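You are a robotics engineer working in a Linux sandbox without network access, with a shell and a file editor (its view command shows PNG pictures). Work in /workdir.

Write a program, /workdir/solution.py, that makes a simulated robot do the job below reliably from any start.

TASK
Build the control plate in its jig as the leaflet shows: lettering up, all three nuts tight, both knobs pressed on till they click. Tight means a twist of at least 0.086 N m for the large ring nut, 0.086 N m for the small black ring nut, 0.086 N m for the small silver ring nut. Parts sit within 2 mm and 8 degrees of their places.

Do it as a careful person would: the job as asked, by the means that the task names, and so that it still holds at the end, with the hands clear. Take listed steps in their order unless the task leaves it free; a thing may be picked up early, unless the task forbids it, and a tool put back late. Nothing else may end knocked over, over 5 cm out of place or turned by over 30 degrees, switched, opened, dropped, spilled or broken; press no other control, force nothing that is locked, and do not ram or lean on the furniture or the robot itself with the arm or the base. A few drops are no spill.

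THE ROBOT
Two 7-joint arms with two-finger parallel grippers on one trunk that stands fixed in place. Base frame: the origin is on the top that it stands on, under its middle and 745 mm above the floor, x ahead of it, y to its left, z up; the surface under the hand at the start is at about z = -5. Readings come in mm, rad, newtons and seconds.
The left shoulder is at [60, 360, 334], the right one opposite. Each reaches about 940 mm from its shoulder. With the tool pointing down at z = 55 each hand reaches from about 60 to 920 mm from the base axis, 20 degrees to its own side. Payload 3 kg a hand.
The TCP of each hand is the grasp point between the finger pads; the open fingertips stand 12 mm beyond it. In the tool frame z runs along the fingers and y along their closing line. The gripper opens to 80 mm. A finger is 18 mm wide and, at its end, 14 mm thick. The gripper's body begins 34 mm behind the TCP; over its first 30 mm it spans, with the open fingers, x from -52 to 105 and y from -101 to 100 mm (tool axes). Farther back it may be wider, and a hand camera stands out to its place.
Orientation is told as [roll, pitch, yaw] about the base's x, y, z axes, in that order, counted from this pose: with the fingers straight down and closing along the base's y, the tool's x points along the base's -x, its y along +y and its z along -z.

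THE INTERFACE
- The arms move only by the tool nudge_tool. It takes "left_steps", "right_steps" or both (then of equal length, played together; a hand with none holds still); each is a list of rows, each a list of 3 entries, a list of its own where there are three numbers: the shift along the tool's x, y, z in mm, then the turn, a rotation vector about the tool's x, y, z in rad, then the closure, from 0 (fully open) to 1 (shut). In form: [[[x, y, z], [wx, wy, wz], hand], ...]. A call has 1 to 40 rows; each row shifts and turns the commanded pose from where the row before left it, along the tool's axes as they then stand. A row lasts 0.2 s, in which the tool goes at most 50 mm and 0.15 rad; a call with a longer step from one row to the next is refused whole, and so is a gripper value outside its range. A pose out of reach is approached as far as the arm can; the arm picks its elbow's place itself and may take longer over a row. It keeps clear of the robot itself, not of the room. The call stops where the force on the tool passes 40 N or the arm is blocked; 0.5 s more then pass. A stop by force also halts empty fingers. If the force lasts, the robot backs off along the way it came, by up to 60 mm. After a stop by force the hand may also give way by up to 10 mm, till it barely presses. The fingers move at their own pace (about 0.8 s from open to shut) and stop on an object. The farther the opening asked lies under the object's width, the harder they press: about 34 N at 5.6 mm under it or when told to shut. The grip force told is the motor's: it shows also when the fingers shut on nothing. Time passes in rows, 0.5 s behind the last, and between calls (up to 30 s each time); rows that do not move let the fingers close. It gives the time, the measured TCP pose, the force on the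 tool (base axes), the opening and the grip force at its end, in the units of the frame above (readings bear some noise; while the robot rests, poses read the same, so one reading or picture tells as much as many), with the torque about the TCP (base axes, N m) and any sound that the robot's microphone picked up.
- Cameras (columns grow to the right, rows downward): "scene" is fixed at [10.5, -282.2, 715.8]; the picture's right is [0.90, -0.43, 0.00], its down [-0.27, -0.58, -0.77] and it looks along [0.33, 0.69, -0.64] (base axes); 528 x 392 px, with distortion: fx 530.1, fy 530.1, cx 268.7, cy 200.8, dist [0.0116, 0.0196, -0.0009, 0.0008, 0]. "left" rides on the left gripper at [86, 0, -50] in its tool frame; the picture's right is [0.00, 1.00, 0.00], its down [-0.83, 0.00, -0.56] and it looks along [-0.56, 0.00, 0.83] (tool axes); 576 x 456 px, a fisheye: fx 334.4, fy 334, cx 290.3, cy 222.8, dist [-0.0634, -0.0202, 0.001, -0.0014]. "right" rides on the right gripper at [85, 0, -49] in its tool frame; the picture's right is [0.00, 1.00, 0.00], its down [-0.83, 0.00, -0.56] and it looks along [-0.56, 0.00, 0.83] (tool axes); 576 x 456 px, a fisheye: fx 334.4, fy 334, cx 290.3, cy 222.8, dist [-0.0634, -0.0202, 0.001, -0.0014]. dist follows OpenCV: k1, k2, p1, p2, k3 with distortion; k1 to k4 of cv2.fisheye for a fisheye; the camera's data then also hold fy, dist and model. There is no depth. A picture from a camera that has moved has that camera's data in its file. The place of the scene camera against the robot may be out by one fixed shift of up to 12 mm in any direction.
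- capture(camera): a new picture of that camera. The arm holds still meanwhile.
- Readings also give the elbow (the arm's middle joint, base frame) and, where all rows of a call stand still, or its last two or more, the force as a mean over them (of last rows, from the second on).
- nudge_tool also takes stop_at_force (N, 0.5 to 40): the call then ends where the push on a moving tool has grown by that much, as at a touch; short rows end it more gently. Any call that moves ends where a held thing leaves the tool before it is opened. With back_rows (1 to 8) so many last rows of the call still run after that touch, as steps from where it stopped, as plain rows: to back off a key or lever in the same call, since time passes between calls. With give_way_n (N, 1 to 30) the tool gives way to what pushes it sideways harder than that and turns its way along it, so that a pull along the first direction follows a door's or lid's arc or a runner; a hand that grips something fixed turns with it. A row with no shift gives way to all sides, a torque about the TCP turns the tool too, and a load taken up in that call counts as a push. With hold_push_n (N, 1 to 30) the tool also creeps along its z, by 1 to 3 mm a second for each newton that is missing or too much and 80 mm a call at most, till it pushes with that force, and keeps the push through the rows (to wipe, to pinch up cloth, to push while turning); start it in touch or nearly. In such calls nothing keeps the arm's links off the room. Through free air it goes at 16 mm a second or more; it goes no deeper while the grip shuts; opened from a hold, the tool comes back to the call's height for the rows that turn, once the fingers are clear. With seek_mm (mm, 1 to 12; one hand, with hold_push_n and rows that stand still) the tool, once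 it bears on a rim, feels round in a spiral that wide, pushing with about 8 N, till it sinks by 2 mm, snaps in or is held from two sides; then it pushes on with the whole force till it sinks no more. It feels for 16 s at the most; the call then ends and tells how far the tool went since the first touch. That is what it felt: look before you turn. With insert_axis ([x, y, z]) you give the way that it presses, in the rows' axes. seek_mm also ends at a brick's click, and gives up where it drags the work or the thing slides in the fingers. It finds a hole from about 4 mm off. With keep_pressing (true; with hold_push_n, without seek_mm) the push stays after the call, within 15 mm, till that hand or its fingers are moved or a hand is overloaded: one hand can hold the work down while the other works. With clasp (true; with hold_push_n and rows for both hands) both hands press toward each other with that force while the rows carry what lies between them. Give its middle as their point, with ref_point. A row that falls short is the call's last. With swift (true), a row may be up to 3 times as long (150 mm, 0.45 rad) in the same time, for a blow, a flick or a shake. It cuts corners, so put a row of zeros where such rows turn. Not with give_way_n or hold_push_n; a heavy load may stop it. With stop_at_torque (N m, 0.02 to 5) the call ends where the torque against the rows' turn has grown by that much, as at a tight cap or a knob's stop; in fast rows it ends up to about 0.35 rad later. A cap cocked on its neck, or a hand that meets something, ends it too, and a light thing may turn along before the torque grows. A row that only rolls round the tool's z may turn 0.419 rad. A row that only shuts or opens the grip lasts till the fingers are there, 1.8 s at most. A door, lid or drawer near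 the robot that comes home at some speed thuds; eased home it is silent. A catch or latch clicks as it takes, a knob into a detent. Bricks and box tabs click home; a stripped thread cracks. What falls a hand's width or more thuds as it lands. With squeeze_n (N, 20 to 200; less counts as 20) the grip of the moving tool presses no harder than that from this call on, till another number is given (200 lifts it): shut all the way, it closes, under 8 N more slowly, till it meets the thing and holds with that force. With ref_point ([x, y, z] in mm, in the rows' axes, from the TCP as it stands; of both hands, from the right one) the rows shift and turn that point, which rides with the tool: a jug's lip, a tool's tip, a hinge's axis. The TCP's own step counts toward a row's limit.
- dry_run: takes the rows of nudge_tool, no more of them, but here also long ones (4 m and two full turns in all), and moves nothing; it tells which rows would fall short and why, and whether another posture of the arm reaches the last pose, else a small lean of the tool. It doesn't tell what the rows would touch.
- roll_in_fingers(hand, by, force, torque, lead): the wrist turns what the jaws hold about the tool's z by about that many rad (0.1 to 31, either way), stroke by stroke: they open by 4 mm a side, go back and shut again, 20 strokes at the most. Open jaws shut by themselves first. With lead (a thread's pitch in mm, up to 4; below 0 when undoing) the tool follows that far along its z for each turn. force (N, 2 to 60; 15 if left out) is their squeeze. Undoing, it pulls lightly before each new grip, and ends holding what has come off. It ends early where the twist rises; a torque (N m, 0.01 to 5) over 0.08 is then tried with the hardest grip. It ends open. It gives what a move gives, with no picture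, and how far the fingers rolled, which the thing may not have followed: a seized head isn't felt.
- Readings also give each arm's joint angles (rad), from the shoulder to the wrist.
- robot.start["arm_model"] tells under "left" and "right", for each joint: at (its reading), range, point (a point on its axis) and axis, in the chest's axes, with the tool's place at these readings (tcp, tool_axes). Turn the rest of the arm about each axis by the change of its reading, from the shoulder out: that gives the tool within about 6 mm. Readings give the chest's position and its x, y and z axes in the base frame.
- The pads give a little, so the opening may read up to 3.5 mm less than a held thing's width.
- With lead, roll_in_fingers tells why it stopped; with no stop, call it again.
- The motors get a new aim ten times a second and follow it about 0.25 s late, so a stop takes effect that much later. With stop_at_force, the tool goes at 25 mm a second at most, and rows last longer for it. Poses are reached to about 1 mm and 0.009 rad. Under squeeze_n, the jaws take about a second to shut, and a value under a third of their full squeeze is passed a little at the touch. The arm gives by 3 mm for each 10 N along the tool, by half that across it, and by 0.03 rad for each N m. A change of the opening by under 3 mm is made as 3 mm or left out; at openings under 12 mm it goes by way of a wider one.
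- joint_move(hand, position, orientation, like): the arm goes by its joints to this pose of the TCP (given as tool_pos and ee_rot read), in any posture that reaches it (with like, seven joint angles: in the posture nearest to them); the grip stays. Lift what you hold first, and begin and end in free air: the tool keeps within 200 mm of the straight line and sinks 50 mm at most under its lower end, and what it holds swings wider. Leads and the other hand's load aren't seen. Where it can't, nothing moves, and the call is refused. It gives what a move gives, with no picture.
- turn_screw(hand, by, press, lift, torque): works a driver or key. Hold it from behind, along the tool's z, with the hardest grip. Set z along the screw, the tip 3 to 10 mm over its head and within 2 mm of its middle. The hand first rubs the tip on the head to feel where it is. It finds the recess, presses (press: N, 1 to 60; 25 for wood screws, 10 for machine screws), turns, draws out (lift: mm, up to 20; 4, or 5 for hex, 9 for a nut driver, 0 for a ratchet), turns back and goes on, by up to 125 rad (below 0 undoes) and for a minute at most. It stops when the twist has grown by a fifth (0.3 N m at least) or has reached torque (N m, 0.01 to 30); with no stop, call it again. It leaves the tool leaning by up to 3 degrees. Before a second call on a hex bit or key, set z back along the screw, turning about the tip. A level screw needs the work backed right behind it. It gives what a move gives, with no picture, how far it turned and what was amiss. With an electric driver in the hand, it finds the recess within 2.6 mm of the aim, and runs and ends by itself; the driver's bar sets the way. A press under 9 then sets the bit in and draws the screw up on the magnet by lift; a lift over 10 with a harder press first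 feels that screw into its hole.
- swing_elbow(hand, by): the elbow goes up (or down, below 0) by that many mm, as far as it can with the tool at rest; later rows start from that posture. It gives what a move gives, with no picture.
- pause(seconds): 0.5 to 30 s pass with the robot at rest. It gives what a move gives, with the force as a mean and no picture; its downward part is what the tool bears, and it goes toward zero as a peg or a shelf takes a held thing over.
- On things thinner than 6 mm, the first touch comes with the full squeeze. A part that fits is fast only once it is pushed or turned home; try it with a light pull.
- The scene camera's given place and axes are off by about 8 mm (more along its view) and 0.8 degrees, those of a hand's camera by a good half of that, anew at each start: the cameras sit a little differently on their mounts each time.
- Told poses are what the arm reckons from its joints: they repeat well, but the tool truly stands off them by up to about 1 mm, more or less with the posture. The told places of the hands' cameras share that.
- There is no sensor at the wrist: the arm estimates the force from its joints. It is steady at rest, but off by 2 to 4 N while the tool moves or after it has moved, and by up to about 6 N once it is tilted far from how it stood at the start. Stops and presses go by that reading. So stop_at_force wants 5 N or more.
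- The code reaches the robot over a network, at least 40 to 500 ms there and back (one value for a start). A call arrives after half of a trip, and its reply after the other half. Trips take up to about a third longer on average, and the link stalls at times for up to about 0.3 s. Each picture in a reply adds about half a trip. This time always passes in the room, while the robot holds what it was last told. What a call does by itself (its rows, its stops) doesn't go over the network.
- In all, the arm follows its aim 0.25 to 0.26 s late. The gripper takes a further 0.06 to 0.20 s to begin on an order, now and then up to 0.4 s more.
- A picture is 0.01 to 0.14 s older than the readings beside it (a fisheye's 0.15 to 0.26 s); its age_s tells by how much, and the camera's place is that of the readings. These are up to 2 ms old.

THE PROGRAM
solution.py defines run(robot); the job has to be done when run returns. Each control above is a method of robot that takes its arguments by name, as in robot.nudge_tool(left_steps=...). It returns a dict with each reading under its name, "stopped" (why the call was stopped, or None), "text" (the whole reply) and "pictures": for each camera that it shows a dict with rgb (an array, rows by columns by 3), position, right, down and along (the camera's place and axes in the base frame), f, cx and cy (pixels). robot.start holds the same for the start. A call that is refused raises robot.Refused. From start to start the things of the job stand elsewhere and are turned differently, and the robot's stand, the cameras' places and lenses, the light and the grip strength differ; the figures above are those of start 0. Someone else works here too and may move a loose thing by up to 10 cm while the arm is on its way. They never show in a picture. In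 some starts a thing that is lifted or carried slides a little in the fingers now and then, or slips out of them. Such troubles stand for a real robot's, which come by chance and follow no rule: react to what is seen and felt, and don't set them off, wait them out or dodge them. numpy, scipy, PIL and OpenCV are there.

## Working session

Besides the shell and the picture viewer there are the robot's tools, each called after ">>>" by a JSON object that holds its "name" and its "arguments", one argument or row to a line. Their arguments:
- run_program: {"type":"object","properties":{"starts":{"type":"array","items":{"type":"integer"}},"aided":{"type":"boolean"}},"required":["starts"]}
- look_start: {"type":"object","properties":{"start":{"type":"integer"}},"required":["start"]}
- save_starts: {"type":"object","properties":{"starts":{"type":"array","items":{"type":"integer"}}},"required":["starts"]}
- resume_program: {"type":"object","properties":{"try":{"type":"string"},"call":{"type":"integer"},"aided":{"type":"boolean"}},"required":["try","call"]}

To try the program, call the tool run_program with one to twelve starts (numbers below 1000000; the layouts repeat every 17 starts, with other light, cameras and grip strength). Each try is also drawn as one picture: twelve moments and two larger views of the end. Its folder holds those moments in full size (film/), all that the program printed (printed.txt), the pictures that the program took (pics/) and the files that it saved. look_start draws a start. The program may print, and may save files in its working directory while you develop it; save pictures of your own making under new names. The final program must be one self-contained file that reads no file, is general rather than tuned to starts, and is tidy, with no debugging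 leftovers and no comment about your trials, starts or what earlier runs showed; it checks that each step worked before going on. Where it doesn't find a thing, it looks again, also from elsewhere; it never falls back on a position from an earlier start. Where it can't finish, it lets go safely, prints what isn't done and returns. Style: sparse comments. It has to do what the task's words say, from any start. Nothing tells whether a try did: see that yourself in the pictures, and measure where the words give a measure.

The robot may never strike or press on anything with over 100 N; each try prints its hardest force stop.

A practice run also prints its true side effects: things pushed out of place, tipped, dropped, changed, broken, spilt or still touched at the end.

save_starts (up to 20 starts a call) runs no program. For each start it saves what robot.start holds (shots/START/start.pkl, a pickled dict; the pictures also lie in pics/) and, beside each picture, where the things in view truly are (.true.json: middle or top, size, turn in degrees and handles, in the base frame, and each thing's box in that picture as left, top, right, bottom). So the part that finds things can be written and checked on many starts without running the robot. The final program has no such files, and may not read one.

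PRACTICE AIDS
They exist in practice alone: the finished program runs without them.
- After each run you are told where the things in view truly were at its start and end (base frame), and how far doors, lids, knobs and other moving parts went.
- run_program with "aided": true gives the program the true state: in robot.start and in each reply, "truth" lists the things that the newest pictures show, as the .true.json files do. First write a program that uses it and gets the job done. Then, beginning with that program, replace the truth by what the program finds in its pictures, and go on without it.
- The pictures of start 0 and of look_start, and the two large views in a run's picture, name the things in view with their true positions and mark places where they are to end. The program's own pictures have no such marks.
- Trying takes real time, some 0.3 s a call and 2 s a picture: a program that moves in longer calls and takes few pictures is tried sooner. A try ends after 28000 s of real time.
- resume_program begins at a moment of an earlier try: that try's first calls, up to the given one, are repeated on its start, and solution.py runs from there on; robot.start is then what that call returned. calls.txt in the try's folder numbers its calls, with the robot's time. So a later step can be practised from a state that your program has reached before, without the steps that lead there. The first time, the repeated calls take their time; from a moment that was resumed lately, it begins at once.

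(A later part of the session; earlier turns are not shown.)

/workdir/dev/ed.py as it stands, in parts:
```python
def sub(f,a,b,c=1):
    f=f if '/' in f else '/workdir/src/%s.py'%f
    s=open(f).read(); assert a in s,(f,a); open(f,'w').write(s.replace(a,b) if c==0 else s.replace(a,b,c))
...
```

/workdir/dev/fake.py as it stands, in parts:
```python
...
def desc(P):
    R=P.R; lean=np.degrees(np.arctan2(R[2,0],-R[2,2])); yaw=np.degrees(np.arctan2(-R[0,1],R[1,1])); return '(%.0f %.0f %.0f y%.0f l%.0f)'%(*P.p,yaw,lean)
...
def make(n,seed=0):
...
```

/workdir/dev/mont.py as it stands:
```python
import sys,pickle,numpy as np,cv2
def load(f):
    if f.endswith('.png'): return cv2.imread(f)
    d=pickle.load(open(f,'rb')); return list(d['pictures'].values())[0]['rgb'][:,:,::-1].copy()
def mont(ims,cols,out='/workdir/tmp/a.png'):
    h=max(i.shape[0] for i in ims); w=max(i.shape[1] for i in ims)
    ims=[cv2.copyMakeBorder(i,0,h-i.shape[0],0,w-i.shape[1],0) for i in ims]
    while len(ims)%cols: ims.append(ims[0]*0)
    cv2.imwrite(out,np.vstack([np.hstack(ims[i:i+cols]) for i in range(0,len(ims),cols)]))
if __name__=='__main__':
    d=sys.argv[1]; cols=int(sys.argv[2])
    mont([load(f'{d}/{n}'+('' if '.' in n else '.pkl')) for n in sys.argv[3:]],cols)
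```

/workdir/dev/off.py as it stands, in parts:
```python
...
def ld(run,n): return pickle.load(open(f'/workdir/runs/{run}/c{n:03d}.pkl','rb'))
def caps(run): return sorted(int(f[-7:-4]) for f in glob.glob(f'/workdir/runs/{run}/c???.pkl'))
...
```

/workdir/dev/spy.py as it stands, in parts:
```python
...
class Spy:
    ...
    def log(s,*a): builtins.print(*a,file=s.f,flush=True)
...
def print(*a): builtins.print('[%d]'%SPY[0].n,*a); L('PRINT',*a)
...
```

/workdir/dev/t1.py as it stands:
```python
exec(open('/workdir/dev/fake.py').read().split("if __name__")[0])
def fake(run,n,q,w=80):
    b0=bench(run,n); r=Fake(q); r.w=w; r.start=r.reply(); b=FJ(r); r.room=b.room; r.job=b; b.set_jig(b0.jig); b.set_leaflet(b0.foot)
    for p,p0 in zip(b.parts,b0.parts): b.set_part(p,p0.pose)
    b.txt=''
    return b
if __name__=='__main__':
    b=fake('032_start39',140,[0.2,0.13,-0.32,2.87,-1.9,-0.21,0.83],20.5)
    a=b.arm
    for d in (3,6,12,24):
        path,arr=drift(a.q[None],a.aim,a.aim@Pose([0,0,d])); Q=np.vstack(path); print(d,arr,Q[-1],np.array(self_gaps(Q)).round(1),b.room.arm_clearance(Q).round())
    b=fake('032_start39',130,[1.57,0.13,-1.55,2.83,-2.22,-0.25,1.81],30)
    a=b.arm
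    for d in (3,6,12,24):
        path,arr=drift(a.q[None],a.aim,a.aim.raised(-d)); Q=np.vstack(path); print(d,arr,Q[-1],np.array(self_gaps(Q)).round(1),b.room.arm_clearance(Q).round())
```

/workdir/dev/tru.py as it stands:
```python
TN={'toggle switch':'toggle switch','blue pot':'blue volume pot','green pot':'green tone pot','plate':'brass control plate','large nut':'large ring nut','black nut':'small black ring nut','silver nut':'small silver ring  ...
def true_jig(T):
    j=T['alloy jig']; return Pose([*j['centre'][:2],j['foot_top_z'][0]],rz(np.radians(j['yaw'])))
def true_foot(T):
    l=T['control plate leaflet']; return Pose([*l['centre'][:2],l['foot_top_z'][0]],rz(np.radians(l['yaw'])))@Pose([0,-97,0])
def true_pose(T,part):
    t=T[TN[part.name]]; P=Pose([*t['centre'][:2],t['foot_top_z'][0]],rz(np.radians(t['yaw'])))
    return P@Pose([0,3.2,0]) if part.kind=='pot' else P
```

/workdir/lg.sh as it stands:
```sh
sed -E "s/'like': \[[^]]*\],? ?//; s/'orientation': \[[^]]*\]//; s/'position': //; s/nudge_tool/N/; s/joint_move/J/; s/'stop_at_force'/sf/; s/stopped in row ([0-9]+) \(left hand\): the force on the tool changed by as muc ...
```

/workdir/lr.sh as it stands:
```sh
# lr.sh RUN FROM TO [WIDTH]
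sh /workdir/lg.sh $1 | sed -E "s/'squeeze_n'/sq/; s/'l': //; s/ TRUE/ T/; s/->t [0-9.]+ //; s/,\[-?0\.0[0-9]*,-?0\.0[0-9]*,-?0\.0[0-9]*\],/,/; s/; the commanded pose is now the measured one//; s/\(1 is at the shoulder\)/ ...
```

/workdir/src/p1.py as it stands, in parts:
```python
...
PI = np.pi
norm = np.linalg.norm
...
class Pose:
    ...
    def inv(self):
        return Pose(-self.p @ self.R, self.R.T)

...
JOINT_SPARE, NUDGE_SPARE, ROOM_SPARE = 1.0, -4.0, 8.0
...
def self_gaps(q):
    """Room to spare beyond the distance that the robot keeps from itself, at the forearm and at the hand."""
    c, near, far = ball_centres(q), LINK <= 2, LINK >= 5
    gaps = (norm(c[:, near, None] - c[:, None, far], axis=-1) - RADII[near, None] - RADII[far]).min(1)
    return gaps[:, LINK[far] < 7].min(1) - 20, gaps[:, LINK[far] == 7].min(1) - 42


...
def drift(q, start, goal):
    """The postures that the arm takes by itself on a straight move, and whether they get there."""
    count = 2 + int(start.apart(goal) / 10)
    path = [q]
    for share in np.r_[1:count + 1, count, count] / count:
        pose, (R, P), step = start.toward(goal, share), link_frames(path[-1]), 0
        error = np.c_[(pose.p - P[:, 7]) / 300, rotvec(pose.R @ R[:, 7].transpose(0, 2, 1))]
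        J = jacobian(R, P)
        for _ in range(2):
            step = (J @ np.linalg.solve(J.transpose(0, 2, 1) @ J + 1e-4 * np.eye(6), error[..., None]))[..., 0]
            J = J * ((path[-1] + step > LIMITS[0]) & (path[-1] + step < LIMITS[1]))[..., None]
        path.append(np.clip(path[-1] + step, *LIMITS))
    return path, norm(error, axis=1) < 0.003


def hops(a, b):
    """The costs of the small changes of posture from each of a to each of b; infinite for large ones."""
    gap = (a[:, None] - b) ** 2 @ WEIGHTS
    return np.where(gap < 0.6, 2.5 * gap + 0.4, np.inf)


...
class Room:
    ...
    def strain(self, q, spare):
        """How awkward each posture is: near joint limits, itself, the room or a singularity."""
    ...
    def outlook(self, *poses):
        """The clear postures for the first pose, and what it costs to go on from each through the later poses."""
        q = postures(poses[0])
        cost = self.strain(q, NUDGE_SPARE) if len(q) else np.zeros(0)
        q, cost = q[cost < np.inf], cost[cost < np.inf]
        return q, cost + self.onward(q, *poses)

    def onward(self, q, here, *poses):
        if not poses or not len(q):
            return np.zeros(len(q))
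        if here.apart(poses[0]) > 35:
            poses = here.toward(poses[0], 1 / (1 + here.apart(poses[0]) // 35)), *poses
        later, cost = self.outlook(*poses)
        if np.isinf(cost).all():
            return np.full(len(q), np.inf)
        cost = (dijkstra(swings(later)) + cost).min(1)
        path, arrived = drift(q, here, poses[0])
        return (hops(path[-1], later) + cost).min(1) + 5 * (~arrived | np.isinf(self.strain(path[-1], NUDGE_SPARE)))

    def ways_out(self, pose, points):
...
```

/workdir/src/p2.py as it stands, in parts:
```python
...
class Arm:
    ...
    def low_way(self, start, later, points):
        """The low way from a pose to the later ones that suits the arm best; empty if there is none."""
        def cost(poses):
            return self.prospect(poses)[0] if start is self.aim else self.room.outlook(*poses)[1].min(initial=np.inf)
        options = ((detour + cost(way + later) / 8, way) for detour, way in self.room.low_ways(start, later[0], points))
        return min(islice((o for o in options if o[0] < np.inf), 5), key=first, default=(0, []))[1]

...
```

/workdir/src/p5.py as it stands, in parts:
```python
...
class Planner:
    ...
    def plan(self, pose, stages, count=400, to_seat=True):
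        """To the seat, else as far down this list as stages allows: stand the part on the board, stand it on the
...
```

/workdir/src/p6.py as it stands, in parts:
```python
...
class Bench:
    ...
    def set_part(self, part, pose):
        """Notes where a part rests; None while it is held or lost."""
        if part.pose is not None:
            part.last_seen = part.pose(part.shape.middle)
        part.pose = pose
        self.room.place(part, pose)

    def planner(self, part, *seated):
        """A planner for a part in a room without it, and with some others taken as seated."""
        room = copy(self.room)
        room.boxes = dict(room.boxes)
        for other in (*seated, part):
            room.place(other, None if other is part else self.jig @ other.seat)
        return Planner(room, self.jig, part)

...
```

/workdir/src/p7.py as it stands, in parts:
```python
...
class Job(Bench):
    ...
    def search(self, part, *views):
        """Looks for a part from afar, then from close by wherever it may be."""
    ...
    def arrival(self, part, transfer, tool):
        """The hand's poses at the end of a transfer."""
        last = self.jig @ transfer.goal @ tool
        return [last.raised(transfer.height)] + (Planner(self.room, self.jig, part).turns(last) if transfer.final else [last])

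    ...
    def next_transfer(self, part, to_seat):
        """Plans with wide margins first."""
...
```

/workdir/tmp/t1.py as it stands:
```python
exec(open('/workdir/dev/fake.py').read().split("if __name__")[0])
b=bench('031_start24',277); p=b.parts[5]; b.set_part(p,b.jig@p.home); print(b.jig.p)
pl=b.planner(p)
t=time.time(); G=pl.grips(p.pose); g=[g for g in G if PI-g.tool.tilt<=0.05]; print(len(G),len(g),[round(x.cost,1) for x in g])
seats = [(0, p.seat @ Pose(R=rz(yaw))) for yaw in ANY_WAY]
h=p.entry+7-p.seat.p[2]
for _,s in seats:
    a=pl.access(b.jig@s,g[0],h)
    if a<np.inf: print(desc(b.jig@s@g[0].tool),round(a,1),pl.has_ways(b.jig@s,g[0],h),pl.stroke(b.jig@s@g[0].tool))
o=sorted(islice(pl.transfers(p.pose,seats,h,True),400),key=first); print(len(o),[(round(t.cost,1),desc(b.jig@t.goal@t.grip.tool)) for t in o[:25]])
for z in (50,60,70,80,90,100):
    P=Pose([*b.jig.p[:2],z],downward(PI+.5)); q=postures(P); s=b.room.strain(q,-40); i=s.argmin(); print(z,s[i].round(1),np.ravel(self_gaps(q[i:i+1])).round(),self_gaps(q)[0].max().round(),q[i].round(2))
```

View /workdir/tmp/a.png

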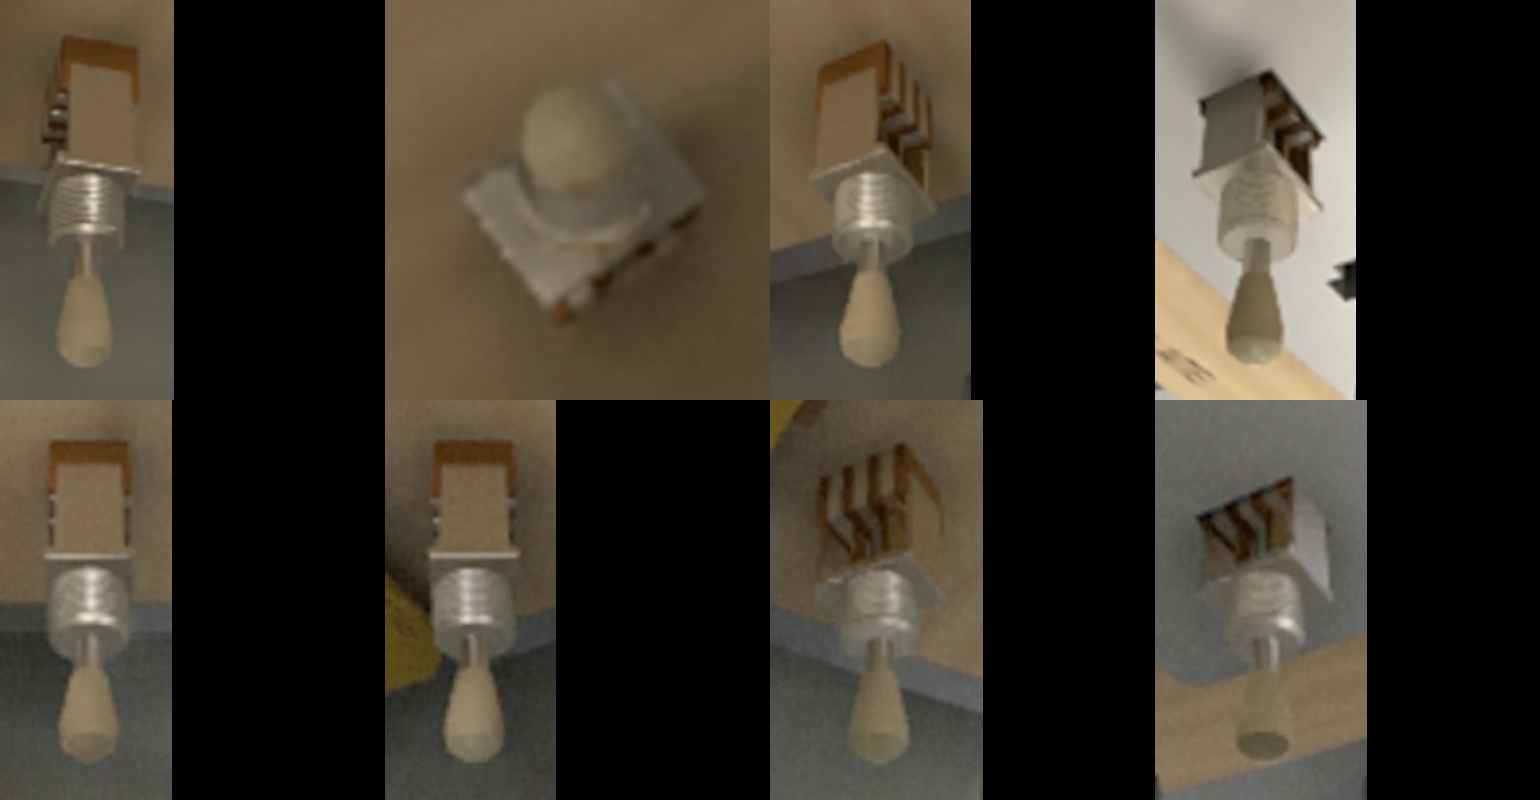

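```bash
cd /workdir && cat > dev/st.py <<'E'
import sys,re,glob,collections
for pat in sys.argv[1:]:
  for f in sorted(glob.glob('runs/%s*/log.txt'%pat)):
    out=[];k=0;cur=''
    for l in open(f,errors='ignore'):
        if '## PLAN' in l:
            k=0; m=re.search(r'PLAN (.*?) cost (\S+) w (\S+) dare (\S+) \[(.*?)\].*l(-?\d+)\) (True|False)',l)
            if m:
                nm=''.join(w[:2] for w in m[1].split()); out.append(' | '+nm+('(%s,l%s)'%(m[5].split()[0],m[6]) if nm=='pl' else '')+('' if m[7]=='True' else '-stage'))
        elif '## in hand' in l: k+=1; out.append('.' )
        elif '## PRINT' in l and 'real' not in l: out.append(' <'+l.split(':',1)[1].strip()[:34]+'>')
    print(f.split('/')[1],''.join(out))
E
python3 dev/st.py 030 032
```

```text
030_start14  | tosw.. | blpo. | grpo. | pl(44.,l-0). | lanu <the fingers met something beside t> | lanu. <a straight move fell short.> <a straight move fell short.> | blnu. <the jig is not where it was.> <the hand cannot get at the black n>
030_start15  | tosw. | blpo-stage <the blue pot is not where it was.> | blpo <the blue pot is not where it was.> | blpo <the blue pot is not where it was.> | blpo.... <the blue pot does not go into its > | blpo.. | grpo. | pl(-44.,l-0). | lanu. <a straight move is out of reach.> <a straight move is out of reach.> | blnu. <a straight move fell short.> <a straight move is out of reach.> <a straight move is out of reach.> <a straight move fell short.> <a straight move is out of reach.> <a straight move is out of reach.> <a straight move is out of reach.> <a straight move fell short.> <a straight move is out of reach.> <a straight move is out of reach.> <a straight move fell short.> <a straight move is out of reach.> <a straight move is out of reach.> <a straight move fell short.>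 <the black nut could not be fitted.>
030_start18  | tosw. | blpo. | grpo. | pl(44.,l-0). | lanu. <a straight move fell short.> <a straight move fell short.> <a straight move fell short.> <a straight move fell short.> <a straight move fell short.> <a straight move is out of reach.> <a straight move fell short.> <the jig is not where it was.> <the jig is not where it was.> <the jig is not where it was.> <the jig is not where it was.> <the jig is not where it was.> <the jig is not where it was.> <the jig is not where it was.> <the large nut could not be fitted.>
030_start22  | tosw... <the toggle switch did not stay whe> | tosw-stage <the toggle switch is not where it > | blpo <a straight move is out of reach.> | blpo. | grpo-stage <a part slipped in the fingers.> <the green pot is nowhere to be see>
030_start24  | tosw. | blpo-stage. | blpo. | grpo-stage. | grpo. | pl(-54.,l0). <the jig is not where it was.> | pl(-54.,l0). <the jig is not where it was.> | pl(-54.,l0). <the jig is not where it was.> | pl(-54.,l0). <the jig is not where it was.> | pl(-54.,l0). | lanu. <a straight move fell short.> <a straight move is out of reach.> | blnu. <a straight move is out of reach.> <a straight move is out of reach.> <a straight move is out of reach.> <a straight move is out of reach.> <a straight move is out of reach.> <a straight move is out of reach.> <a straight move is out of reach.> <a straight move is out of reach.> <a straight move is out of reach.> <a straight move is out of reach.> <a straight move is out of reach.> <a straight move is out of reach.> <a straight move is out of reach.> <a straight move is out of reach.> <the black nut could not be fitted.>
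030_start25  | tosw. | blpo-stage <the blue pot is not where it was.> | blpo-stage <the blue pot is not where it was.> | blpo-stage <a straight move is out of reach.> | blpo-stage <a straight move is out of reach.> | blpo-stage <a straight move is out of reach.> <the hand cannot get at the blue po> | blpo-stage <a straight move is out of reach.> | blpo-stage <a straight move is out of reach.> <the hand cannot get at the blue po> | blpo-stage. | blpo-stage. | blpo <a straight move is out of reach.> | blpo.. | grpo. | pl(44.,l-0). | lanu. <a straight move fell short.> <a straight move fell short.> <a straight move fell short.> <a straight move fell short.> | blnu. <a straight move fell short.> <a straight move fell short.> <a straight move fell short.> | sinu. <a straight move fell short.> <a straight move fell short.> | blkn. | crkn. <a straight move fell short.>
032_start31  | tosw. | blpo. | grpo. | pl(44.,l0). | lanu. | blnu. | sinu. | blkn. <a straight move fell short.> | crkn. <a straight move fell short.>
032_start32  | tosw. | blpo.. | grpo. | pl(0.,l-0). | lanu. | blnu. | sinu. | blkn. <a straight move fell short.> | crkn. <a straight move fell short.>
032_start35  | tosw <a part slipped in the fingers.> | tosw. | blpo <a part slipped in the fingers.> | blpo. | grpo. | pl(44.,l-0). | lanu. | blnu. | sinu. | blkn. | crkn. <a straight move fell short.>
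032_start39  | tosw-stage. | tosw. | blpo <a straight move is out of reach.> | blpo <a straight move is out of reach.> | blpo.. | grpo-stage. | grpo-stage <the fingers met something beside t> | grpo-stage. | grpo. | pl(65.,l-20) <a part slipped in the fingers.> | pl(-44.,l0)-stage.. | pl(-60.,l20) <the arm finds no way to [235. 442.> <the hand cannot get at the plate.> <the hand cannot get at the plate. >
032_start41  | tosw. | blpo-stage. | blpo. | grpo-stage. | grpo. | pl(-54.,l-0). | lanu. | blnu. | sinu. | blkn. <a straight move fell short.> | crkn. <a straight move fell short.>
032_start42  | tosw. | blpo-stage <the blue pot is not where it was.> | blpo-stage. | blpo. | grpo. | pl(44.,l0).. <the plate did not stay where it wa> | pl(63.,l0).. | lanu. | blnu. | sinu. | blkn.. <a straight move fell short.> | crkn. <a straight move fell short.>
```

```bash
cd /workdir && sh lg.sh 032_start42 | awk '/PLAN plate/{f=1} /BUILT plate/{print; f=0} f' | grep -aE "##|TOUCH|seek|sf: 6" | sed -E "s/np.float64//g; s/->t [0-9.]+ //; s/ q \[[^]]*\]//" | cut -c1-230; sh lg.sh 032_start42 | grep -aE "BUILT (tog|blue|green)"; python3 - <<'E'
exec(open('/workdir/dev/off.py').read())
run='032_start42'
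for n in caps(run):
    if 255<n<380:
        T={t['name']:t for t in ld(run,n)['truth']}
        print(n,[(T[k]['centre'],T[k]['yaw'],T[k]['tilt']) for k in('alloy jig','toggle switch','blue volume pot','green tone pot','brass control plate') if k in T])
E
```

```text
   ## PLAN plate cost 5.5 w 35.8 dare 0 [44.  0.  7.] (315 523 18 y93 l0) (276 321 45 y93 l0) True [ 0.  0. 35.] tilt 0
   ## seen plate c178 0.89 [312.  567.1  11.1] yaw -86.7 tilt 0.0 TRUE [312.0,567.0,12.0] y-87.0 t0 [11.0,13.0]
   ## in hand plate [0.2,0.0,-0.4,-0.0,-3.7,0.0] [(0.71),(0.71),(0.26),(0.28)] TRUE [273.0,365.0,72.0] y-87.0 t4 [66.0,78.0]
   ## jig [0.1,-0.4,0.6,-0.0,0.0,0.1] 0.82
198 N {sf: 6,'l': (35,[2.6,0.0,41.1],[0.001,0.0,0.001],1.0)} p [275.5,319.9,50.9] [0.002,-0.063,1.628] F [-0.8,-1.4,1.3] T -0.17 w 35.7 22.0 TOUCH 26
   ## in hand plate [-1.6,-0.0,0.5,0.0,15.0,-0.0] [(0.79),(0.79),(0.78),(0.79)] TRUE [273.0,363.0,87.0] y-87.0 t15 [65.0,108.0]
   ## jig [0.2,-0.5,0.8,0.0,0.0,0.1] 0.81
205 N {sf: 6,'l': (35,[-8.3,0.1,40.5],[-0.002,0.001,-0.001],1.0)} p [275.9,320.9,48.3] [-0.004,0.194,1.625] F [0.3,-1.6,1.9] T -0.09 w 35.7 22.1 TOUCH 29
   ## put plate [0.5,0.5,1.9,0.2,0.3,-0.1]
   ## jig [-0.1,-0.4,0.2,0.0,0.0,0.1] 0.86
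   ## over_seat plate score 0.50 proud 6.4
   ## NOTSEEN plate c209 0.0 [273.1 365.   44.9] yaw -86.4 tilt 4.2 TRUE [273.0,364.0,49.0] y-87.0 t8 [37.0,61.0]
   ## PRINT Trying again: the plate did not stay where it was put.
   ## jig [-0.0,-0.7,0.3,-0.0,-0.0,0.0] 0.93
   ## over_seat plate score 0.70 proud 8.3
   ## NOTSEEN plate c221 0.0 [273.  365.2  46.9] yaw -87.0 tilt 4.6 TRUE [273.0,364.0,49.0] y-87.0 t8 [37.0,61.0]
   ## resolve [221,226] 0.80 [273.2 363.5  47.5] tilt 8
   ## seen plate c221 0.75 [273.2 363.5  47.5] yaw -86.6 tilt 8.5 TRUE [273.0,364.0,49.0] y-87.0 t8 [37.0,61.0]
   ## PLAN plate cost 7.8 w 35.8 dare 0 [63.  0.  7.] (277 300 45 y94 l-8) (277 302 45 y93 l0) True [ 0.  0. 35.] tilt 0
   ## seen plate c233 0.87 [273.  365.1  47.2] yaw -86.7 tilt 8.4 TRUE [273.0,364.0,49.0] y-87.0 t8 [37.0,61.0]
   ## in hand plate [-0.7,0.0,0.2,-0.0,0.0,-0.2] [(0.8),(0.79),(0.79),(0.28)] TRUE [274.0,363.0,76.0] y-87.0 t1 [74.0,77.0]
   ## jig [0.2,-0.5,0.5,0.0,0.0,0.1] 0.77
253 N {sf: 6,'l': (35,[0.0,-0.2,41.4],[-0.002,0.001,-0.002],1.0)} p [276.5,301.8,54.4] [0.002,-0.004,1.635] F [-0.3,0.5,-0.1] T 0.0 w 35.3 22.5 TOUCH 23
   ## in hand plate [-0.9,-0.0,0.7,-0.0,1.9,0.1] [(0.8),(0.8),(0.79),(0.31)] TRUE [273.0,364.0,77.0] y-87.0 t2 [73.0,81.0]
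   ## jig [0.2,-0.6,0.3,0.0,0.0,0.1] 0.74
260 N {sf: 6,'l': (18,[-0.5,-0.0,20.6],[0.0,-0.0,-0.0],1.0)} p [276.5,303.1,57.7] [0.007,0.031,1.63] F [-0.7,-0.4,-0.6] T 0.0 w 35.3 22.7
262 N {sf: 6,'l': (9,[-0.3,-0.0,10.4],[0.0,-0.0,-0.001],1.0)} p [276.6,303.0,47.5] [0.007,0.031,1.63] F [-0.4,-1.0,-0.4] T -0.12 w 35.3 23.0
264 N {sf: 6,'l': (5,[-0.2,0.0,5.4],[0.001,-0.0,-0.001],1.0)} p [276.4,302.7,44.5] [0.007,0.031,1.63] F [-0.6,0.0,1.8] T -0.05 w 35.3 22.6 TOUCH 4
   ## put plate [0.4,0.1,0.1,-0.1,-0.0,-0.1]
   ## jig [0.1,-0.8,0.5,0.0,0.0,0.1] 0.86
   ## over_seat plate score 0.86 proud -0.0
   ## seen plate c270 0.86 [272.8 364.9  38.8] yaw -86.7 tilt 0.2 TRUE [273.0,364.0,40.0] y-87.0 t0 [39.0,41.0]
   ## BUILT plate TRUE [273.0,364.0,40.0] y-87.0 t0 [39.0,41.0]
   ## BUILT toggle switch TRUE [270.0,417.0,40.0] y-86.0 t0 [14.0,67.0]
   ## BUILT blue pot TRUE [269.0,365.0,36.0] y-87.0 t0 [14.0,59.0]
   ## BUILT green pot TRUE [273.0,313.0,36.0] y-87.0 t0 [14.0,59.0]
256 [([273.0, 365.0, 14.0], -87.0, 0), ([270.0, 417.0, 40.0], -87.0, 0), ([270.0, 365.0, 36.0], -87.0, 0), ([273.0, 313.0, 36.0], -87.0, 0), ([273.0, 364.0, 77.0], -87.0, 2)]
270 [([273.0, 365.0, 14.0], -87.0, 0), ([270.0, 417.0, 40.0], -87.0, 0), ([270.0, 365.0, 36.0], -87.0, 0), ([273.0, 313.0, 36.0], -87.0, 0), ([273.0, 364.0, 40.0], -87.0, 0)]
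280 [([273.0, 365.0, 14.0], -87.0, 0), ([270.0, 417.0, 40.0], -87.0, 0), ([273.0, 313.0, 36.0], -87.0, 0), ([273.0, 364.0, 40.0], -87.0, 0)]
302 [([273.0, 365.0, 14.0], -87.0, 0), ([270.0, 417.0, 40.0], -87.0, 0), ([270.0, 365.0, 36.0], -87.0, 0), ([273.0, 313.0, 36.0], -87.0, 0), ([273.0, 364.0, 40.0], -87.0, 0)]
312 [([273.0, 365.0, 14.0], -87.0, 0), ([270.0, 417.0, 40.0], -90.0, 0), ([270.0, 365.0, 36.0], -87.0, 0), ([272.0, 313.0, 36.0], -88.0, 0), ([273.0, 365.0, 40.0], -87.0, 0)]
327 [([273.0, 365.0, 14.0], -87.0, 0), ([270.0, 417.0, 40.0], -90.0, 0), ([272.0, 313.0, 36.0], -88.0, 0), ([273.0, 365.0, 40.0], -87.0, 0)]
```

```bash
cd /workdir && cat > tmp/x.py <<'E'
exec(open('/workdir/dev/fake.py').read().split("if __name__")[0])
for n in range(17):
    b=make(n)
    for p in b.parts[:3]: b.set_part(p,b.jig@p.seat)
    p=b.plate; H=p.holds; s=''
    for h in H[::2]:
        p.holds=[h]; t=b.planner(p).plan(p.pose,0); s+=' %d:%s'%(h.point[0],'-' if t is None else '%.1f(l%.0f)'%(t.cost,np.degrees(PI-t.grip.tool.tilt)))
    print(n,s,flush=True)
E
time python3 tmp/x.py
```

```text
0  0:1.4(l0) -10:1.4(l0) 10:1.5(l0) -44:3.3(l10) 44:2.8(l0) -54:4.0(l10) 54:3.4(l0) -63:5.1(l10) 63:4.0(l0)
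1  0:7.0(l20) -10:8.1(l20) 10:6.3(l10) -44:- 44:5.0(l0) -54:14.2(l0) 54:5.0(l0) -63:13.8(l10) 63:5.3(l0)
2  0:1.9(l0) -10:1.9(l0) 10:2.0(l0) -44:4.1(l0) 44:2.9(l0) -54:5.4(l10) 54:3.4(l0) -63:6.4(l10) 63:4.0(l0)
3  0:1.5(l0) -10:1.6(l0) 10:1.6(l0) -44:4.0(l10) 44:2.8(l0) -54:4.7(l10) 54:3.4(l0) -63:5.8(l10) 63:4.1(l0)
4  0:1.3(l0) -10:1.3(l0) 10:1.4(l0) -44:3.3(l10) 44:3.2(l0) -54:3.9(l10) 54:4.0(l0) -63:5.0(l10) 63:4.8(l0)
5  0:- -10:- 10:- -44:- 44:- -54:- 54:- -63:- 63:13.3(l20)
6  0:1.2(l0) -10:1.2(l0) 10:1.3(l0) -44:3.2(l10) 44:2.6(l0) -54:3.8(l10) 54:3.3(l0) -63:5.0(l10) 63:4.0(l0)
7  0:- -10:- 10:- -44:- 44:- -54:11.5(l0) 54:- -63:11.9(l10) 63:-
8  0:7.4(l0) -10:7.6(l0) 10:6.9(l20) -44:7.3(l0) 44:5.6(l0) -54:8.0(l10) 54:5.7(l0) -63:8.6(l10) 63:5.9(l0)
9  0:1.7(l0) -10:1.7(l0) 10:1.8(l0) -44:4.4(l10) 44:3.0(l0) -54:5.3(l10) 54:3.7(l0) -63:6.5(l10) 63:4.4(l0)
10  0:1.6(l0) -10:1.6(l0) 10:1.7(l0) -44:3.9(l0) 44:2.8(l0) -54:5.0(l10) 54:3.3(l0) -63:6.0(l10) 63:3.9(l0)
11  0:1.4(l0) -10:1.3(l0) 10:1.6(l0) -44:3.3(l10) 44:3.3(l0) -54:3.9(l10) 54:4.0(l0) -63:5.0(l10) 63:4.6(l0)
12  0:1.5(l0) -10:1.4(l0) 10:1.7(l0) -44:3.3(l10) 44:3.2(l0) -54:3.9(l10) 54:3.9(l0) -63:5.0(l10) 63:4.5(l0)
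13  0:1.7(l0) -10:1.7(l0) 10:1.8(l0) -44:4.0(l0) 44:3.1(l0) -54:4.9(l10) 54:3.7(l0) -63:6.0(l10) 63:4.3(l0)
14  0:4.8(l0) -10:5.5(l0) 10:4.2(l0) -44:10.4(l10) 44:3.7(l0) -54:11.1(l20) 54:4.0(l0) -63:13.3(l10) 63:4.6(l0)
15  0:- -10:- 10:- -44:8.2(l0) 44:8.9(l20) -54:8.8(l10) 54:8.6(l20) -63:8.9(l10) 63:8.6(l10)
16  0:1.2(l0) -10:1.3(l0) 10:1.3(l0) -44:3.7(l0) 44:2.4(l0) -54:4.5(l10) 54:3.0(l0) -63:5.7(l10) 63:3.7(l0)
real	2m42.231s
user	2m39.058s
sys	0m2.358s
```

```bash
cd /workdir && for f in runs/02[4-9]*/log.txt runs/03*/log.txt; do grep -aE "PLAN plate|in hand plate|put plate" $f | sed -E "s/\[np.float.*\] TRUE/ T/; s/cost.*dare 0//; s/\(.*\) \(.*\)//" | tr '\n' ' ' | sed "s/ ## //g; s/  */ /g; s/ plate//g" | cut -c1-330 | sed "s#^#$(dirname $f | cut -c6-) #"; done; grep -a "squeeze_n': 200, 'l': (2, \[0, 0, 0\], \[0, 0, 0\], 1.0" runs/032*/log.txt | sed -E "s/.*start([0-9]+).* w /\1 /" | cut -c1-20 | head -12
```

```text
026_start23  PLAN cost 1.2 w 35.8 [0. 0. 7.] True [ 0. 0. 35.] in hand [0.1, 0.0, -0.2, -0.0, 0.2, -0.1] [0.83, 0.84, 0.45, 0.39] TRUE [303.0, 449.0, 82.0] y-88.0 t0 [81.0, 84.0] put [0.2, -0.3, -0.1, 0.0, 0.0, 0.0] 
026_start26  PLAN cost 1.8 w 35.8 [0. 0. 7.] True [ 0. 0. 35.] PLAN cost 1.8 w 35.8 [-10. 0. 7.] True [ 0. 0. 35.] PLAN cost 1.8 w 35.8 [10. 0. 7.] True [ 0. 0. 35.] PLAN cost 2.9 w 35.8 [9. 0. 8.] True [ 0. 0. 35.] PLAN cost 3.1 w 35.8 [44. 0. 7.] True [ 0. 0. 35.] PLAN cost 3.3 w 35.8 [-4. 0. 8.] True [ 0. 0. 35.] PLAN cost 3.4 w 35.8 [44
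027_start17  PLAN cost 1.3 w 35.8 [0. 0. 7.] True [ 0. 0. 35.] tilt 0 in hand [0.1, 0.1, 0.1, -0.0, -0.0, -0.1] T [309.0, 374.0, 78.0] y-94.0 t0 [77.0, 79.0] put [-0.1, 0.1, 0.7, 0.2, -0.0, 0.1] 
027_start18  PLAN cost 4.1 w 35.8 [44. 0. 7.] True [ 0. 0. 35.] tilt 0 in hand [0.2, 0.0, -0.4, -0.0, -0.0, 0.5] T [269.0, 341.0, 83.0] y-86.0 t0 [82.0, 85.0] put [-0.1, 0.4, 0.4, 0.1, 0.0, -0.3] 
027_start21  PLAN cost 1.3 w 35.8 [0. 0. 7.] True [ 0. 0. 35.] tilt 0 in hand [-0.1, 0.1, -0.3, -0.0, -0.0, -0.1] T [296.0, 435.0, 77.0] y-91.0 t0 [76.0, 78.0] put [-0.4, 0.5, -0.4, -0.0, 0.1, 0.1] 
027_start22  PLAN cost 9.3 w 35.8 [60. 0. 8.] True [ 0. 0. 35.] tilt 0 PLAN cost 9.4 w 35.8 [60. 0. 8.] True [ 0. 0. 35.] tilt 0 in hand [-0.0, 0.0, -0.4, 0.1, -0.1, -0.2] T [242.0, 381.0, 80.0] y-83.0 t0 [79.0, 82.0] put [0.0, -0.3, 0.2, -0.1, 0.0, -0.2] 
027_start25  PLAN cost 4.3 w 35.8 [10. 0. 7.] True [ 0. 0. 35.] tilt 0 PLAN cost 4.4 w 35.8 [-10. 0. 7.] True [ 0. 0. 35.] tilt 0 in hand [-0.6, 0.0, -0.2, 0.0, 0.0, 0.0] T [274.0, 364.0, 80.0] y-87.0 t0 [78.0, 81.0] put [0.1, -0.2, 0.8, 0.1, 0.1, -0.1] 
027_start26  PLAN cost 1.8 w 35.8 [0. 0. 7.] True [ 0. 0. 35.] tilt 0 in hand [0.1, 0.0, -0.3, 0.0, 0.1, 0.1] T [290.0, 265.0, 82.0] y-91.0 t0 [80.0, 83.0] put [-0.3, 0.0, 0.1, 0.2, -0.0, 0.2] 
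030_start14  PLAN [44. 0. 7.] True [ 0. 0. 35.] tilt 0 in hand [0.1, 0.1, -0.2, -0.0, -0.1, 0.3] T [272.0, 307.0, 82.0] y-90.0 t1 [80.0, 84.0] put [-0.1, -0.3, -0.6, 0.2, -0.2, 0.0] 
030_start15  PLAN [-44. 0. 7.] True [ 0. 0. 35.] tilt 0 in hand [-0.2, 0.0, 0.1, -0.0, -0.1, 0.0] T [264.0, 371.0, 85.0] y-90.0 t0 [84.0, 86.0] put [-0.3, 0.2, 0.3, 0.0, 0.1, 0.1] 
030_start18  PLAN [44. 0. 7.] True [ 0. 0. 35.] tilt 0 in hand [0.1, -0.0, -0.3, 0.0, -0.0, -0.4] T [271.0, 341.0, 83.0] y-87.0 t0 [82.0, 84.0] put [-0.3, -0.7, -0.0, 0.2, 0.1, 0.2] 
030_start24  PLAN [-54. 0. 7.] True [ 0. 0. 35.] tilt 0 in hand [-0.1, 0.1, 0.4, 0.0, 0.2, -0.0] T [254.0, 386.0, 78.0] y-87.0 t0 [77.0, 79.0] PLAN [-54. 0. 7.] True [ 0. 0. 35.] tilt 0 in hand [0.0, 0.0, 0.3, -0.0, 0.1, 0.4] T [254.0, 386.0, 78.0] y-87.0 t0 [77.0, 80.0] PLAN [-54. 0. 7.] True [ 0. 0. 35.] tilt 0 in hand [0.1, -0.0, 0.5, 0.
030_start25  PLAN [44. 0. 7.] True [ 0. 0. 35.] tilt 0 in hand [0.6, 0.0, 0.2, -0.0, 0.0, 0.5] T [272.0, 365.0, 80.0] y-86.0 t0 [79.0, 82.0] put [-0.3, 0.2, 0.4, 0.0, -0.1, -0.1] 
032_start31  PLAN [44. 0. 7.] True [ 0. 0. 35.] tilt 0 in hand [0.0, 0.0, -0.6, -0.0, -0.0, 0.3] T [271.0, 308.0, 76.0] y-90.0 t0 [75.0, 77.0] put [-0.2, -0.3, -0.7, 0.1, 0.3, 0.2] 
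032_start32  PLAN [0. 0. 7.] True [ 0. 0. 35.] tilt 0 in hand [-0.1, 0.0, -0.6, -0.0, -0.0, -0.1] T [316.0, 421.0, 80.0] y-90.0 t0 [79.0, 81.0] put [-0.3, 0.1, 0.1, -0.0, -0.1, 0.2] 
032_start35  PLAN [44. 0. 7.] True [ 0. 0. 35.] tilt 0 in hand [0.1, 0.0, -0.4, -0.0, -3.5, 0.2] T [271.0, 341.0, 80.0] y-87.0 t3 [75.0, 86.0] put [-0.2, -0.1, 0.3, 0.1, 0.0, 0.1] 
032_start39  PLAN [65. -0. 9.] True [ 0. 0. 35.] tilt 0 PLAN [-44. 0. 7.] False [-190. 70. 0.] tilt 0 in hand [-0.1, 0.0, 0.0, 0.0, -0.0, -0.5] T [290.0, 580.0, 24.0] y-174.0 t1 [22.0, 25.0] in hand [0.4, 0.1, 0.3, -0.0, -4.3, -0.0] T [290.0, 579.0, 27.0] y-173.0 t4 [20.0, 34.0] put [0.1, 0.3, 3.7, -0.2, -0.1, 0.1] PLAN [-60. -0. 8.] True [
032_start41  PLAN [-54. 0. 7.] True [ 0. 0. 35.] tilt 0 in hand [-0.1, 0.0, -0.3, -0.0, -0.1, 0.0] T [254.0, 386.0, 81.0] y-87.0 t0 [79.0, 82.0] put [-0.8, 0.8, 0.2, -0.0, -0.1, -0.1] 
032_start42  PLAN [44. 0. 7.] True [ 0. 0. 35.] tilt 0 in hand [0.2, 0.0, -0.4, -0.0, -3.7, 0.0] T [273.0, 365.0, 72.0] y-87.0 t4 [66.0, 78.0] in hand [-1.6, -0.0, 0.5, 0.0, 15.0, -0.0] T [273.0, 363.0, 87.0] y-87.0 t15 [65.0, 108.0] put [0.5, 0.5, 1.9, 0.2, 0.3, -0.1] PLAN [63. 0. 7.] True [ 0. 0. 35.] tilt 0 in hand [-0.7, 0.0, 0.2, -0.0,
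31 0.0 24.2 q [-0.59
31 0.0 23.9 q [-0.34
32 0.0 23.1 q [0.43,
32 0.0 23.6 q [0.68,
35 0.0 23.7 q [-0.9,
35 0.0 25.1 q [-0.6,
41 0.0 22.7 q [-1.16
41 0.0 22.5 q [-0.9,
42 0.0 26.6 q [0.79,
42 0.0 29.9 q [1.0, 
```

```bash
cd /workdir && cp -r src tmp/src_032 && cat > tmp/x.py <<'E'
exec(open('/workdir/dev/t1.py').read().split("if __name__==")[0])
b=fake('032_start39',472,[0.29,0.46,-0.78,2.58,0.35,0.6,-0.68],35.3)
for p in b.parts[:3]: b.set_part(p,b.jig@p.seat)
p=b.plate; t=b.next_transfer(p,True); print(t.cost,desc(p.pose@t.grip.tool),desc(b.jig@t.goal@t.grip.tool))
b.set_part(p,None); a=b.arm; a.load=t.grip.tool.inv(p.shape.hull)
arr=b.arrival(p,t,t.grip.tool)
way=a.low_way(a.aim,arr,a.points)
ps=way+arr
for i,P in enumerate(ps):
    q,c=b.room.outlook(*ps[i:]); ok=np.isfinite(c); print(desc(P),len(q),ok.sum(),c.min().round(1),q[c.argmin()].round(2))
q,c=b.room.outlook(*arr); print(np.c_[q,c,np.array(self_gaps(q)).T].round(2))
E
python3 tmp/x.py
```

```text
14.16907351180871 (350 586 23 y7 l20) (235 442 55 y97 l20)
(348 585 42 y8 l21) 46 45 70.7 [ 0.4   0.49 -0.88  2.58  0.43  0.64 -0.74]
(325 555 91 y26 l20) 97 97 68.6 [-2.24 -0.53  1.78  2.67  0.67  0.88 -0.63]
(302 526 91 y44 l20) 99 83 67.2 [-2.07 -0.78  1.66  2.74  1.    1.11 -0.58]
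(279 498 91 y62 l20) 89 78 65.3 [-1.95 -0.97  1.6   2.84  1.22  1.31 -0.43]
(256 469 91 y80 l20) 33 3 62.1 [-1.8  -1.11  1.56  2.97  1.4   1.46 -0.2 ]
(235 442 91 y97 l20) 32 32 41.4 [-0.62  0.24 -0.33  2.78 -2.47 -0.51 -3.06]
(235 442 91 y97 l20) 32 32 30.5 [-0.62  0.24 -0.33  2.77 -2.47 -0.51 -3.06]
(235 442 55 y97 l20) 36 36 8.9 [-0.88  0.36 -0.09  2.76 -2.41 -0.39 -3.16]
[[-0.21  0.29 -0.76  2.81 -2.29 -0.57 -3.26 37.15 20.81 -3.8 ]
 [-0.32  0.27 -0.64  2.8  -2.34 -0.55 -3.2  33.34 32.   -3.8 ]
 [-0.42  0.25 -0.54  2.79 -2.38 -0.53 -3.16 31.56 42.23 -3.8 ]
 [-0.52  0.24 -0.44  2.78 -2.42 -0.52 -3.11 30.77 52.94 -3.8 ]
 [-0.62  0.24 -0.33  2.77 -2.47 -0.51 -3.06 30.47 63.98 -3.8 ]
 [-0.72  0.23 -0.22  2.77 -2.51 -0.49 -3.01 30.52 75.15 -3.8 ]
 [-0.82  0.23 -0.12  2.76 -2.55 -0.48 -2.96 30.74 86.27 -3.8 ]
 [-0.91  0.23 -0.01  2.75 -2.59 -0.48 -2.91 31.19 87.38 -3.8 ]
 [-1.01  0.24  0.1   2.75 -2.64 -0.47 -2.85 31.88 88.37 -3.8 ]
 [-1.1   0.24  0.2   2.74 -2.68 -0.46 -2.8  32.84 84.85 -3.8 ]
 [-1.19  0.25  0.3   2.73 -2.73 -0.45 -2.74 33.95 79.6  -3.8 ]
 [-1.27  0.26  0.39  2.73 -2.78 -0.45 -2.68 35.18 74.92 -3.8 ]
 [-1.34  0.27  0.48  2.72 -2.83 -0.44 -2.62 37.7  70.25 -3.8 ]
 [-1.83  0.45  1.14  2.72  2.86 -0.44 -1.87 42.89 45.66 -3.8 ]
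 [-1.85  0.47  1.17  2.72  2.82 -0.44 -1.82 39.28 44.92 -3.8 ]
 [-1.87  0.49  1.21  2.73  2.76 -0.45 -1.75 38.63 43.91 -3.8 ]
 [-1.89  0.52  1.25  2.74  2.7  -0.46 -1.67 39.28 43.01 -3.8 ]
 [-1.92  0.55  1.29  2.75  2.64 -0.47 -1.6  40.31 42.21 -3.8 ]
 [-1.93  0.57  1.32  2.75  2.58 -0.48 -1.53 46.63 41.56 -3.8 ]
 [ 2.85 -0.27  2.46  2.8  -2.32 -0.56 -3.22 41.95 28.72 -3.8 ]
 [ 2.75 -0.26  2.57  2.79 -2.37 -0.54 -3.17 36.95 38.77 -3.8 ]
 [ 2.66 -0.25  2.67  2.79 -2.41 -0.52 -3.12 36.05 49.33 -3.8 ]
 [ 2.56 -0.24  2.78  2.78 -2.45 -0.51 -3.07 36.33 60.27 -3.8 ]
 [ 1.97 -0.25 -2.85  2.73 -2.72 -0.45 -2.75 45.65 80.17 -3.8 ]
 [ 1.93 -0.25 -2.81  2.73 -2.74 -0.45 -2.72 42.58 78.2  -3.8 ]
 [ 1.86 -0.26 -2.73  2.73 -2.79 -0.44 -2.66 42.31 73.68 -3.8 ]
 [ 1.78 -0.27 -2.64  2.72 -2.84 -0.44 -2.6  44.49 69.19 -3.8 ]
 [ 1.31 -0.45 -2.    2.72  2.86 -0.44 -1.87 42.96 45.66 -3.8 ]
 [ 1.29 -0.48 -1.95  2.73  2.8  -0.44 -1.8  38.89 44.57 -3.8 ]
 [ 1.26 -0.5  -1.91  2.73  2.74 -0.45 -1.72 38.81 43.6  -3.8 ]
 [ 1.24 -0.53 -1.88  2.74  2.68 -0.46 -1.65 39.56 42.73 -3.8 ]
 [ 1.22 -0.55 -1.84  2.75  2.62 -0.47 -1.58 45.61 42.04 -3.8 ]]
```

```bash
cd /workdir && cat dev/ed.py && cat > tmp/e.py <<'E'
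exec(open('dev/ed.py').read())
sub('p1',"    return path, norm(error, axis=1) < 0.003\n","    return path, (norm(error, axis=1) < 0.003) & (np.abs(np.diff(path, axis=0)).max((0, 2)) < 0.5)\n")
sub('p1',"""        return (hops(path[-1], later) + cost).min(1) + 5 * (~arrived | np.isinf(self.strain(path[-1], NUDGE_SPARE)))
""","""        arrived &= self.strain(path[-1], NUDGE_SPARE) < np.inf
        return (hops(np.where(arrived[:, None], path[-1], q), later) + cost).min(1) + 8 * ~arrived
""")
E
python3 tmp/e.py; python3 tmp/x.py | head -12
```

```text
def sub(f,a,b,c=1):
    f=f if '/' in f else '/workdir/src/%s.py'%f
    s=open(f).read(); assert a in s,(f,a); open(f,'w').write(s.replace(a,b) if c==0 else s.replace(a,b,c))
def between(f,a,b,new):
    f=f if '/' in f else '/workdir/src/%s.py'%f
    s=open(f).read(); i=s.index(a); j=s.index(b,i) if b else len(s); open(f,'w').write(s[:i]+new+s[j:])
14.16907351180871 (350 586 23 y7 l20) (235 442 55 y97 l20)
(348 585 35 y8 l21) 44 37 73.2 [-0.7   0.31  0.06  2.58 -0.34  0.6  -0.18]
(347 577 70 y-19 l21) 73 53 72.0 [-0.74  0.17  0.14  2.66 -0.56  0.61 -0.42]
(345 569 77 y-46 l21) 109 69 71.0 [-0.74  0.11  0.15  2.74 -0.83  0.51 -0.63]
(341 560 77 y-74 l21) 139 39 69.9 [-0.93  0.08  0.29  2.8  -1.22  0.39 -0.76]
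(336 550 77 y-98 l21) 177 44 68.9 [-1.17  0.08  0.45  2.82 -1.64  0.27 -0.82]
(326 537 84 y-125 l20) 96 46 65.9 [-1.74  0.09  0.95  2.82 -2.1   0.16 -0.9 ]
(315 523 84 y-149 l20) 86 85 62.5 [-2.2   0.26  1.28  2.84 -2.32  0.16 -1.27]
(301 508 84 y-174 l20) 91 73 58.8 [-2.29  0.38  1.22  2.87 -2.33  0.08 -1.85]
(287 493 84 y164 l20) 88 44 55.1 [-2.15  0.34  1.02  2.85 -2.3  -0.07 -2.28]
(269 475 98 y140 l20) 57 43 50.1 [-1.1   0.14 -0.03  2.88 -2.1  -0.4  -2.84]
(252 459 98 y118 l20) 43 41 46.6 [-0.77  0.19 -0.27  2.81 -2.32 -0.48 -2.92]
```

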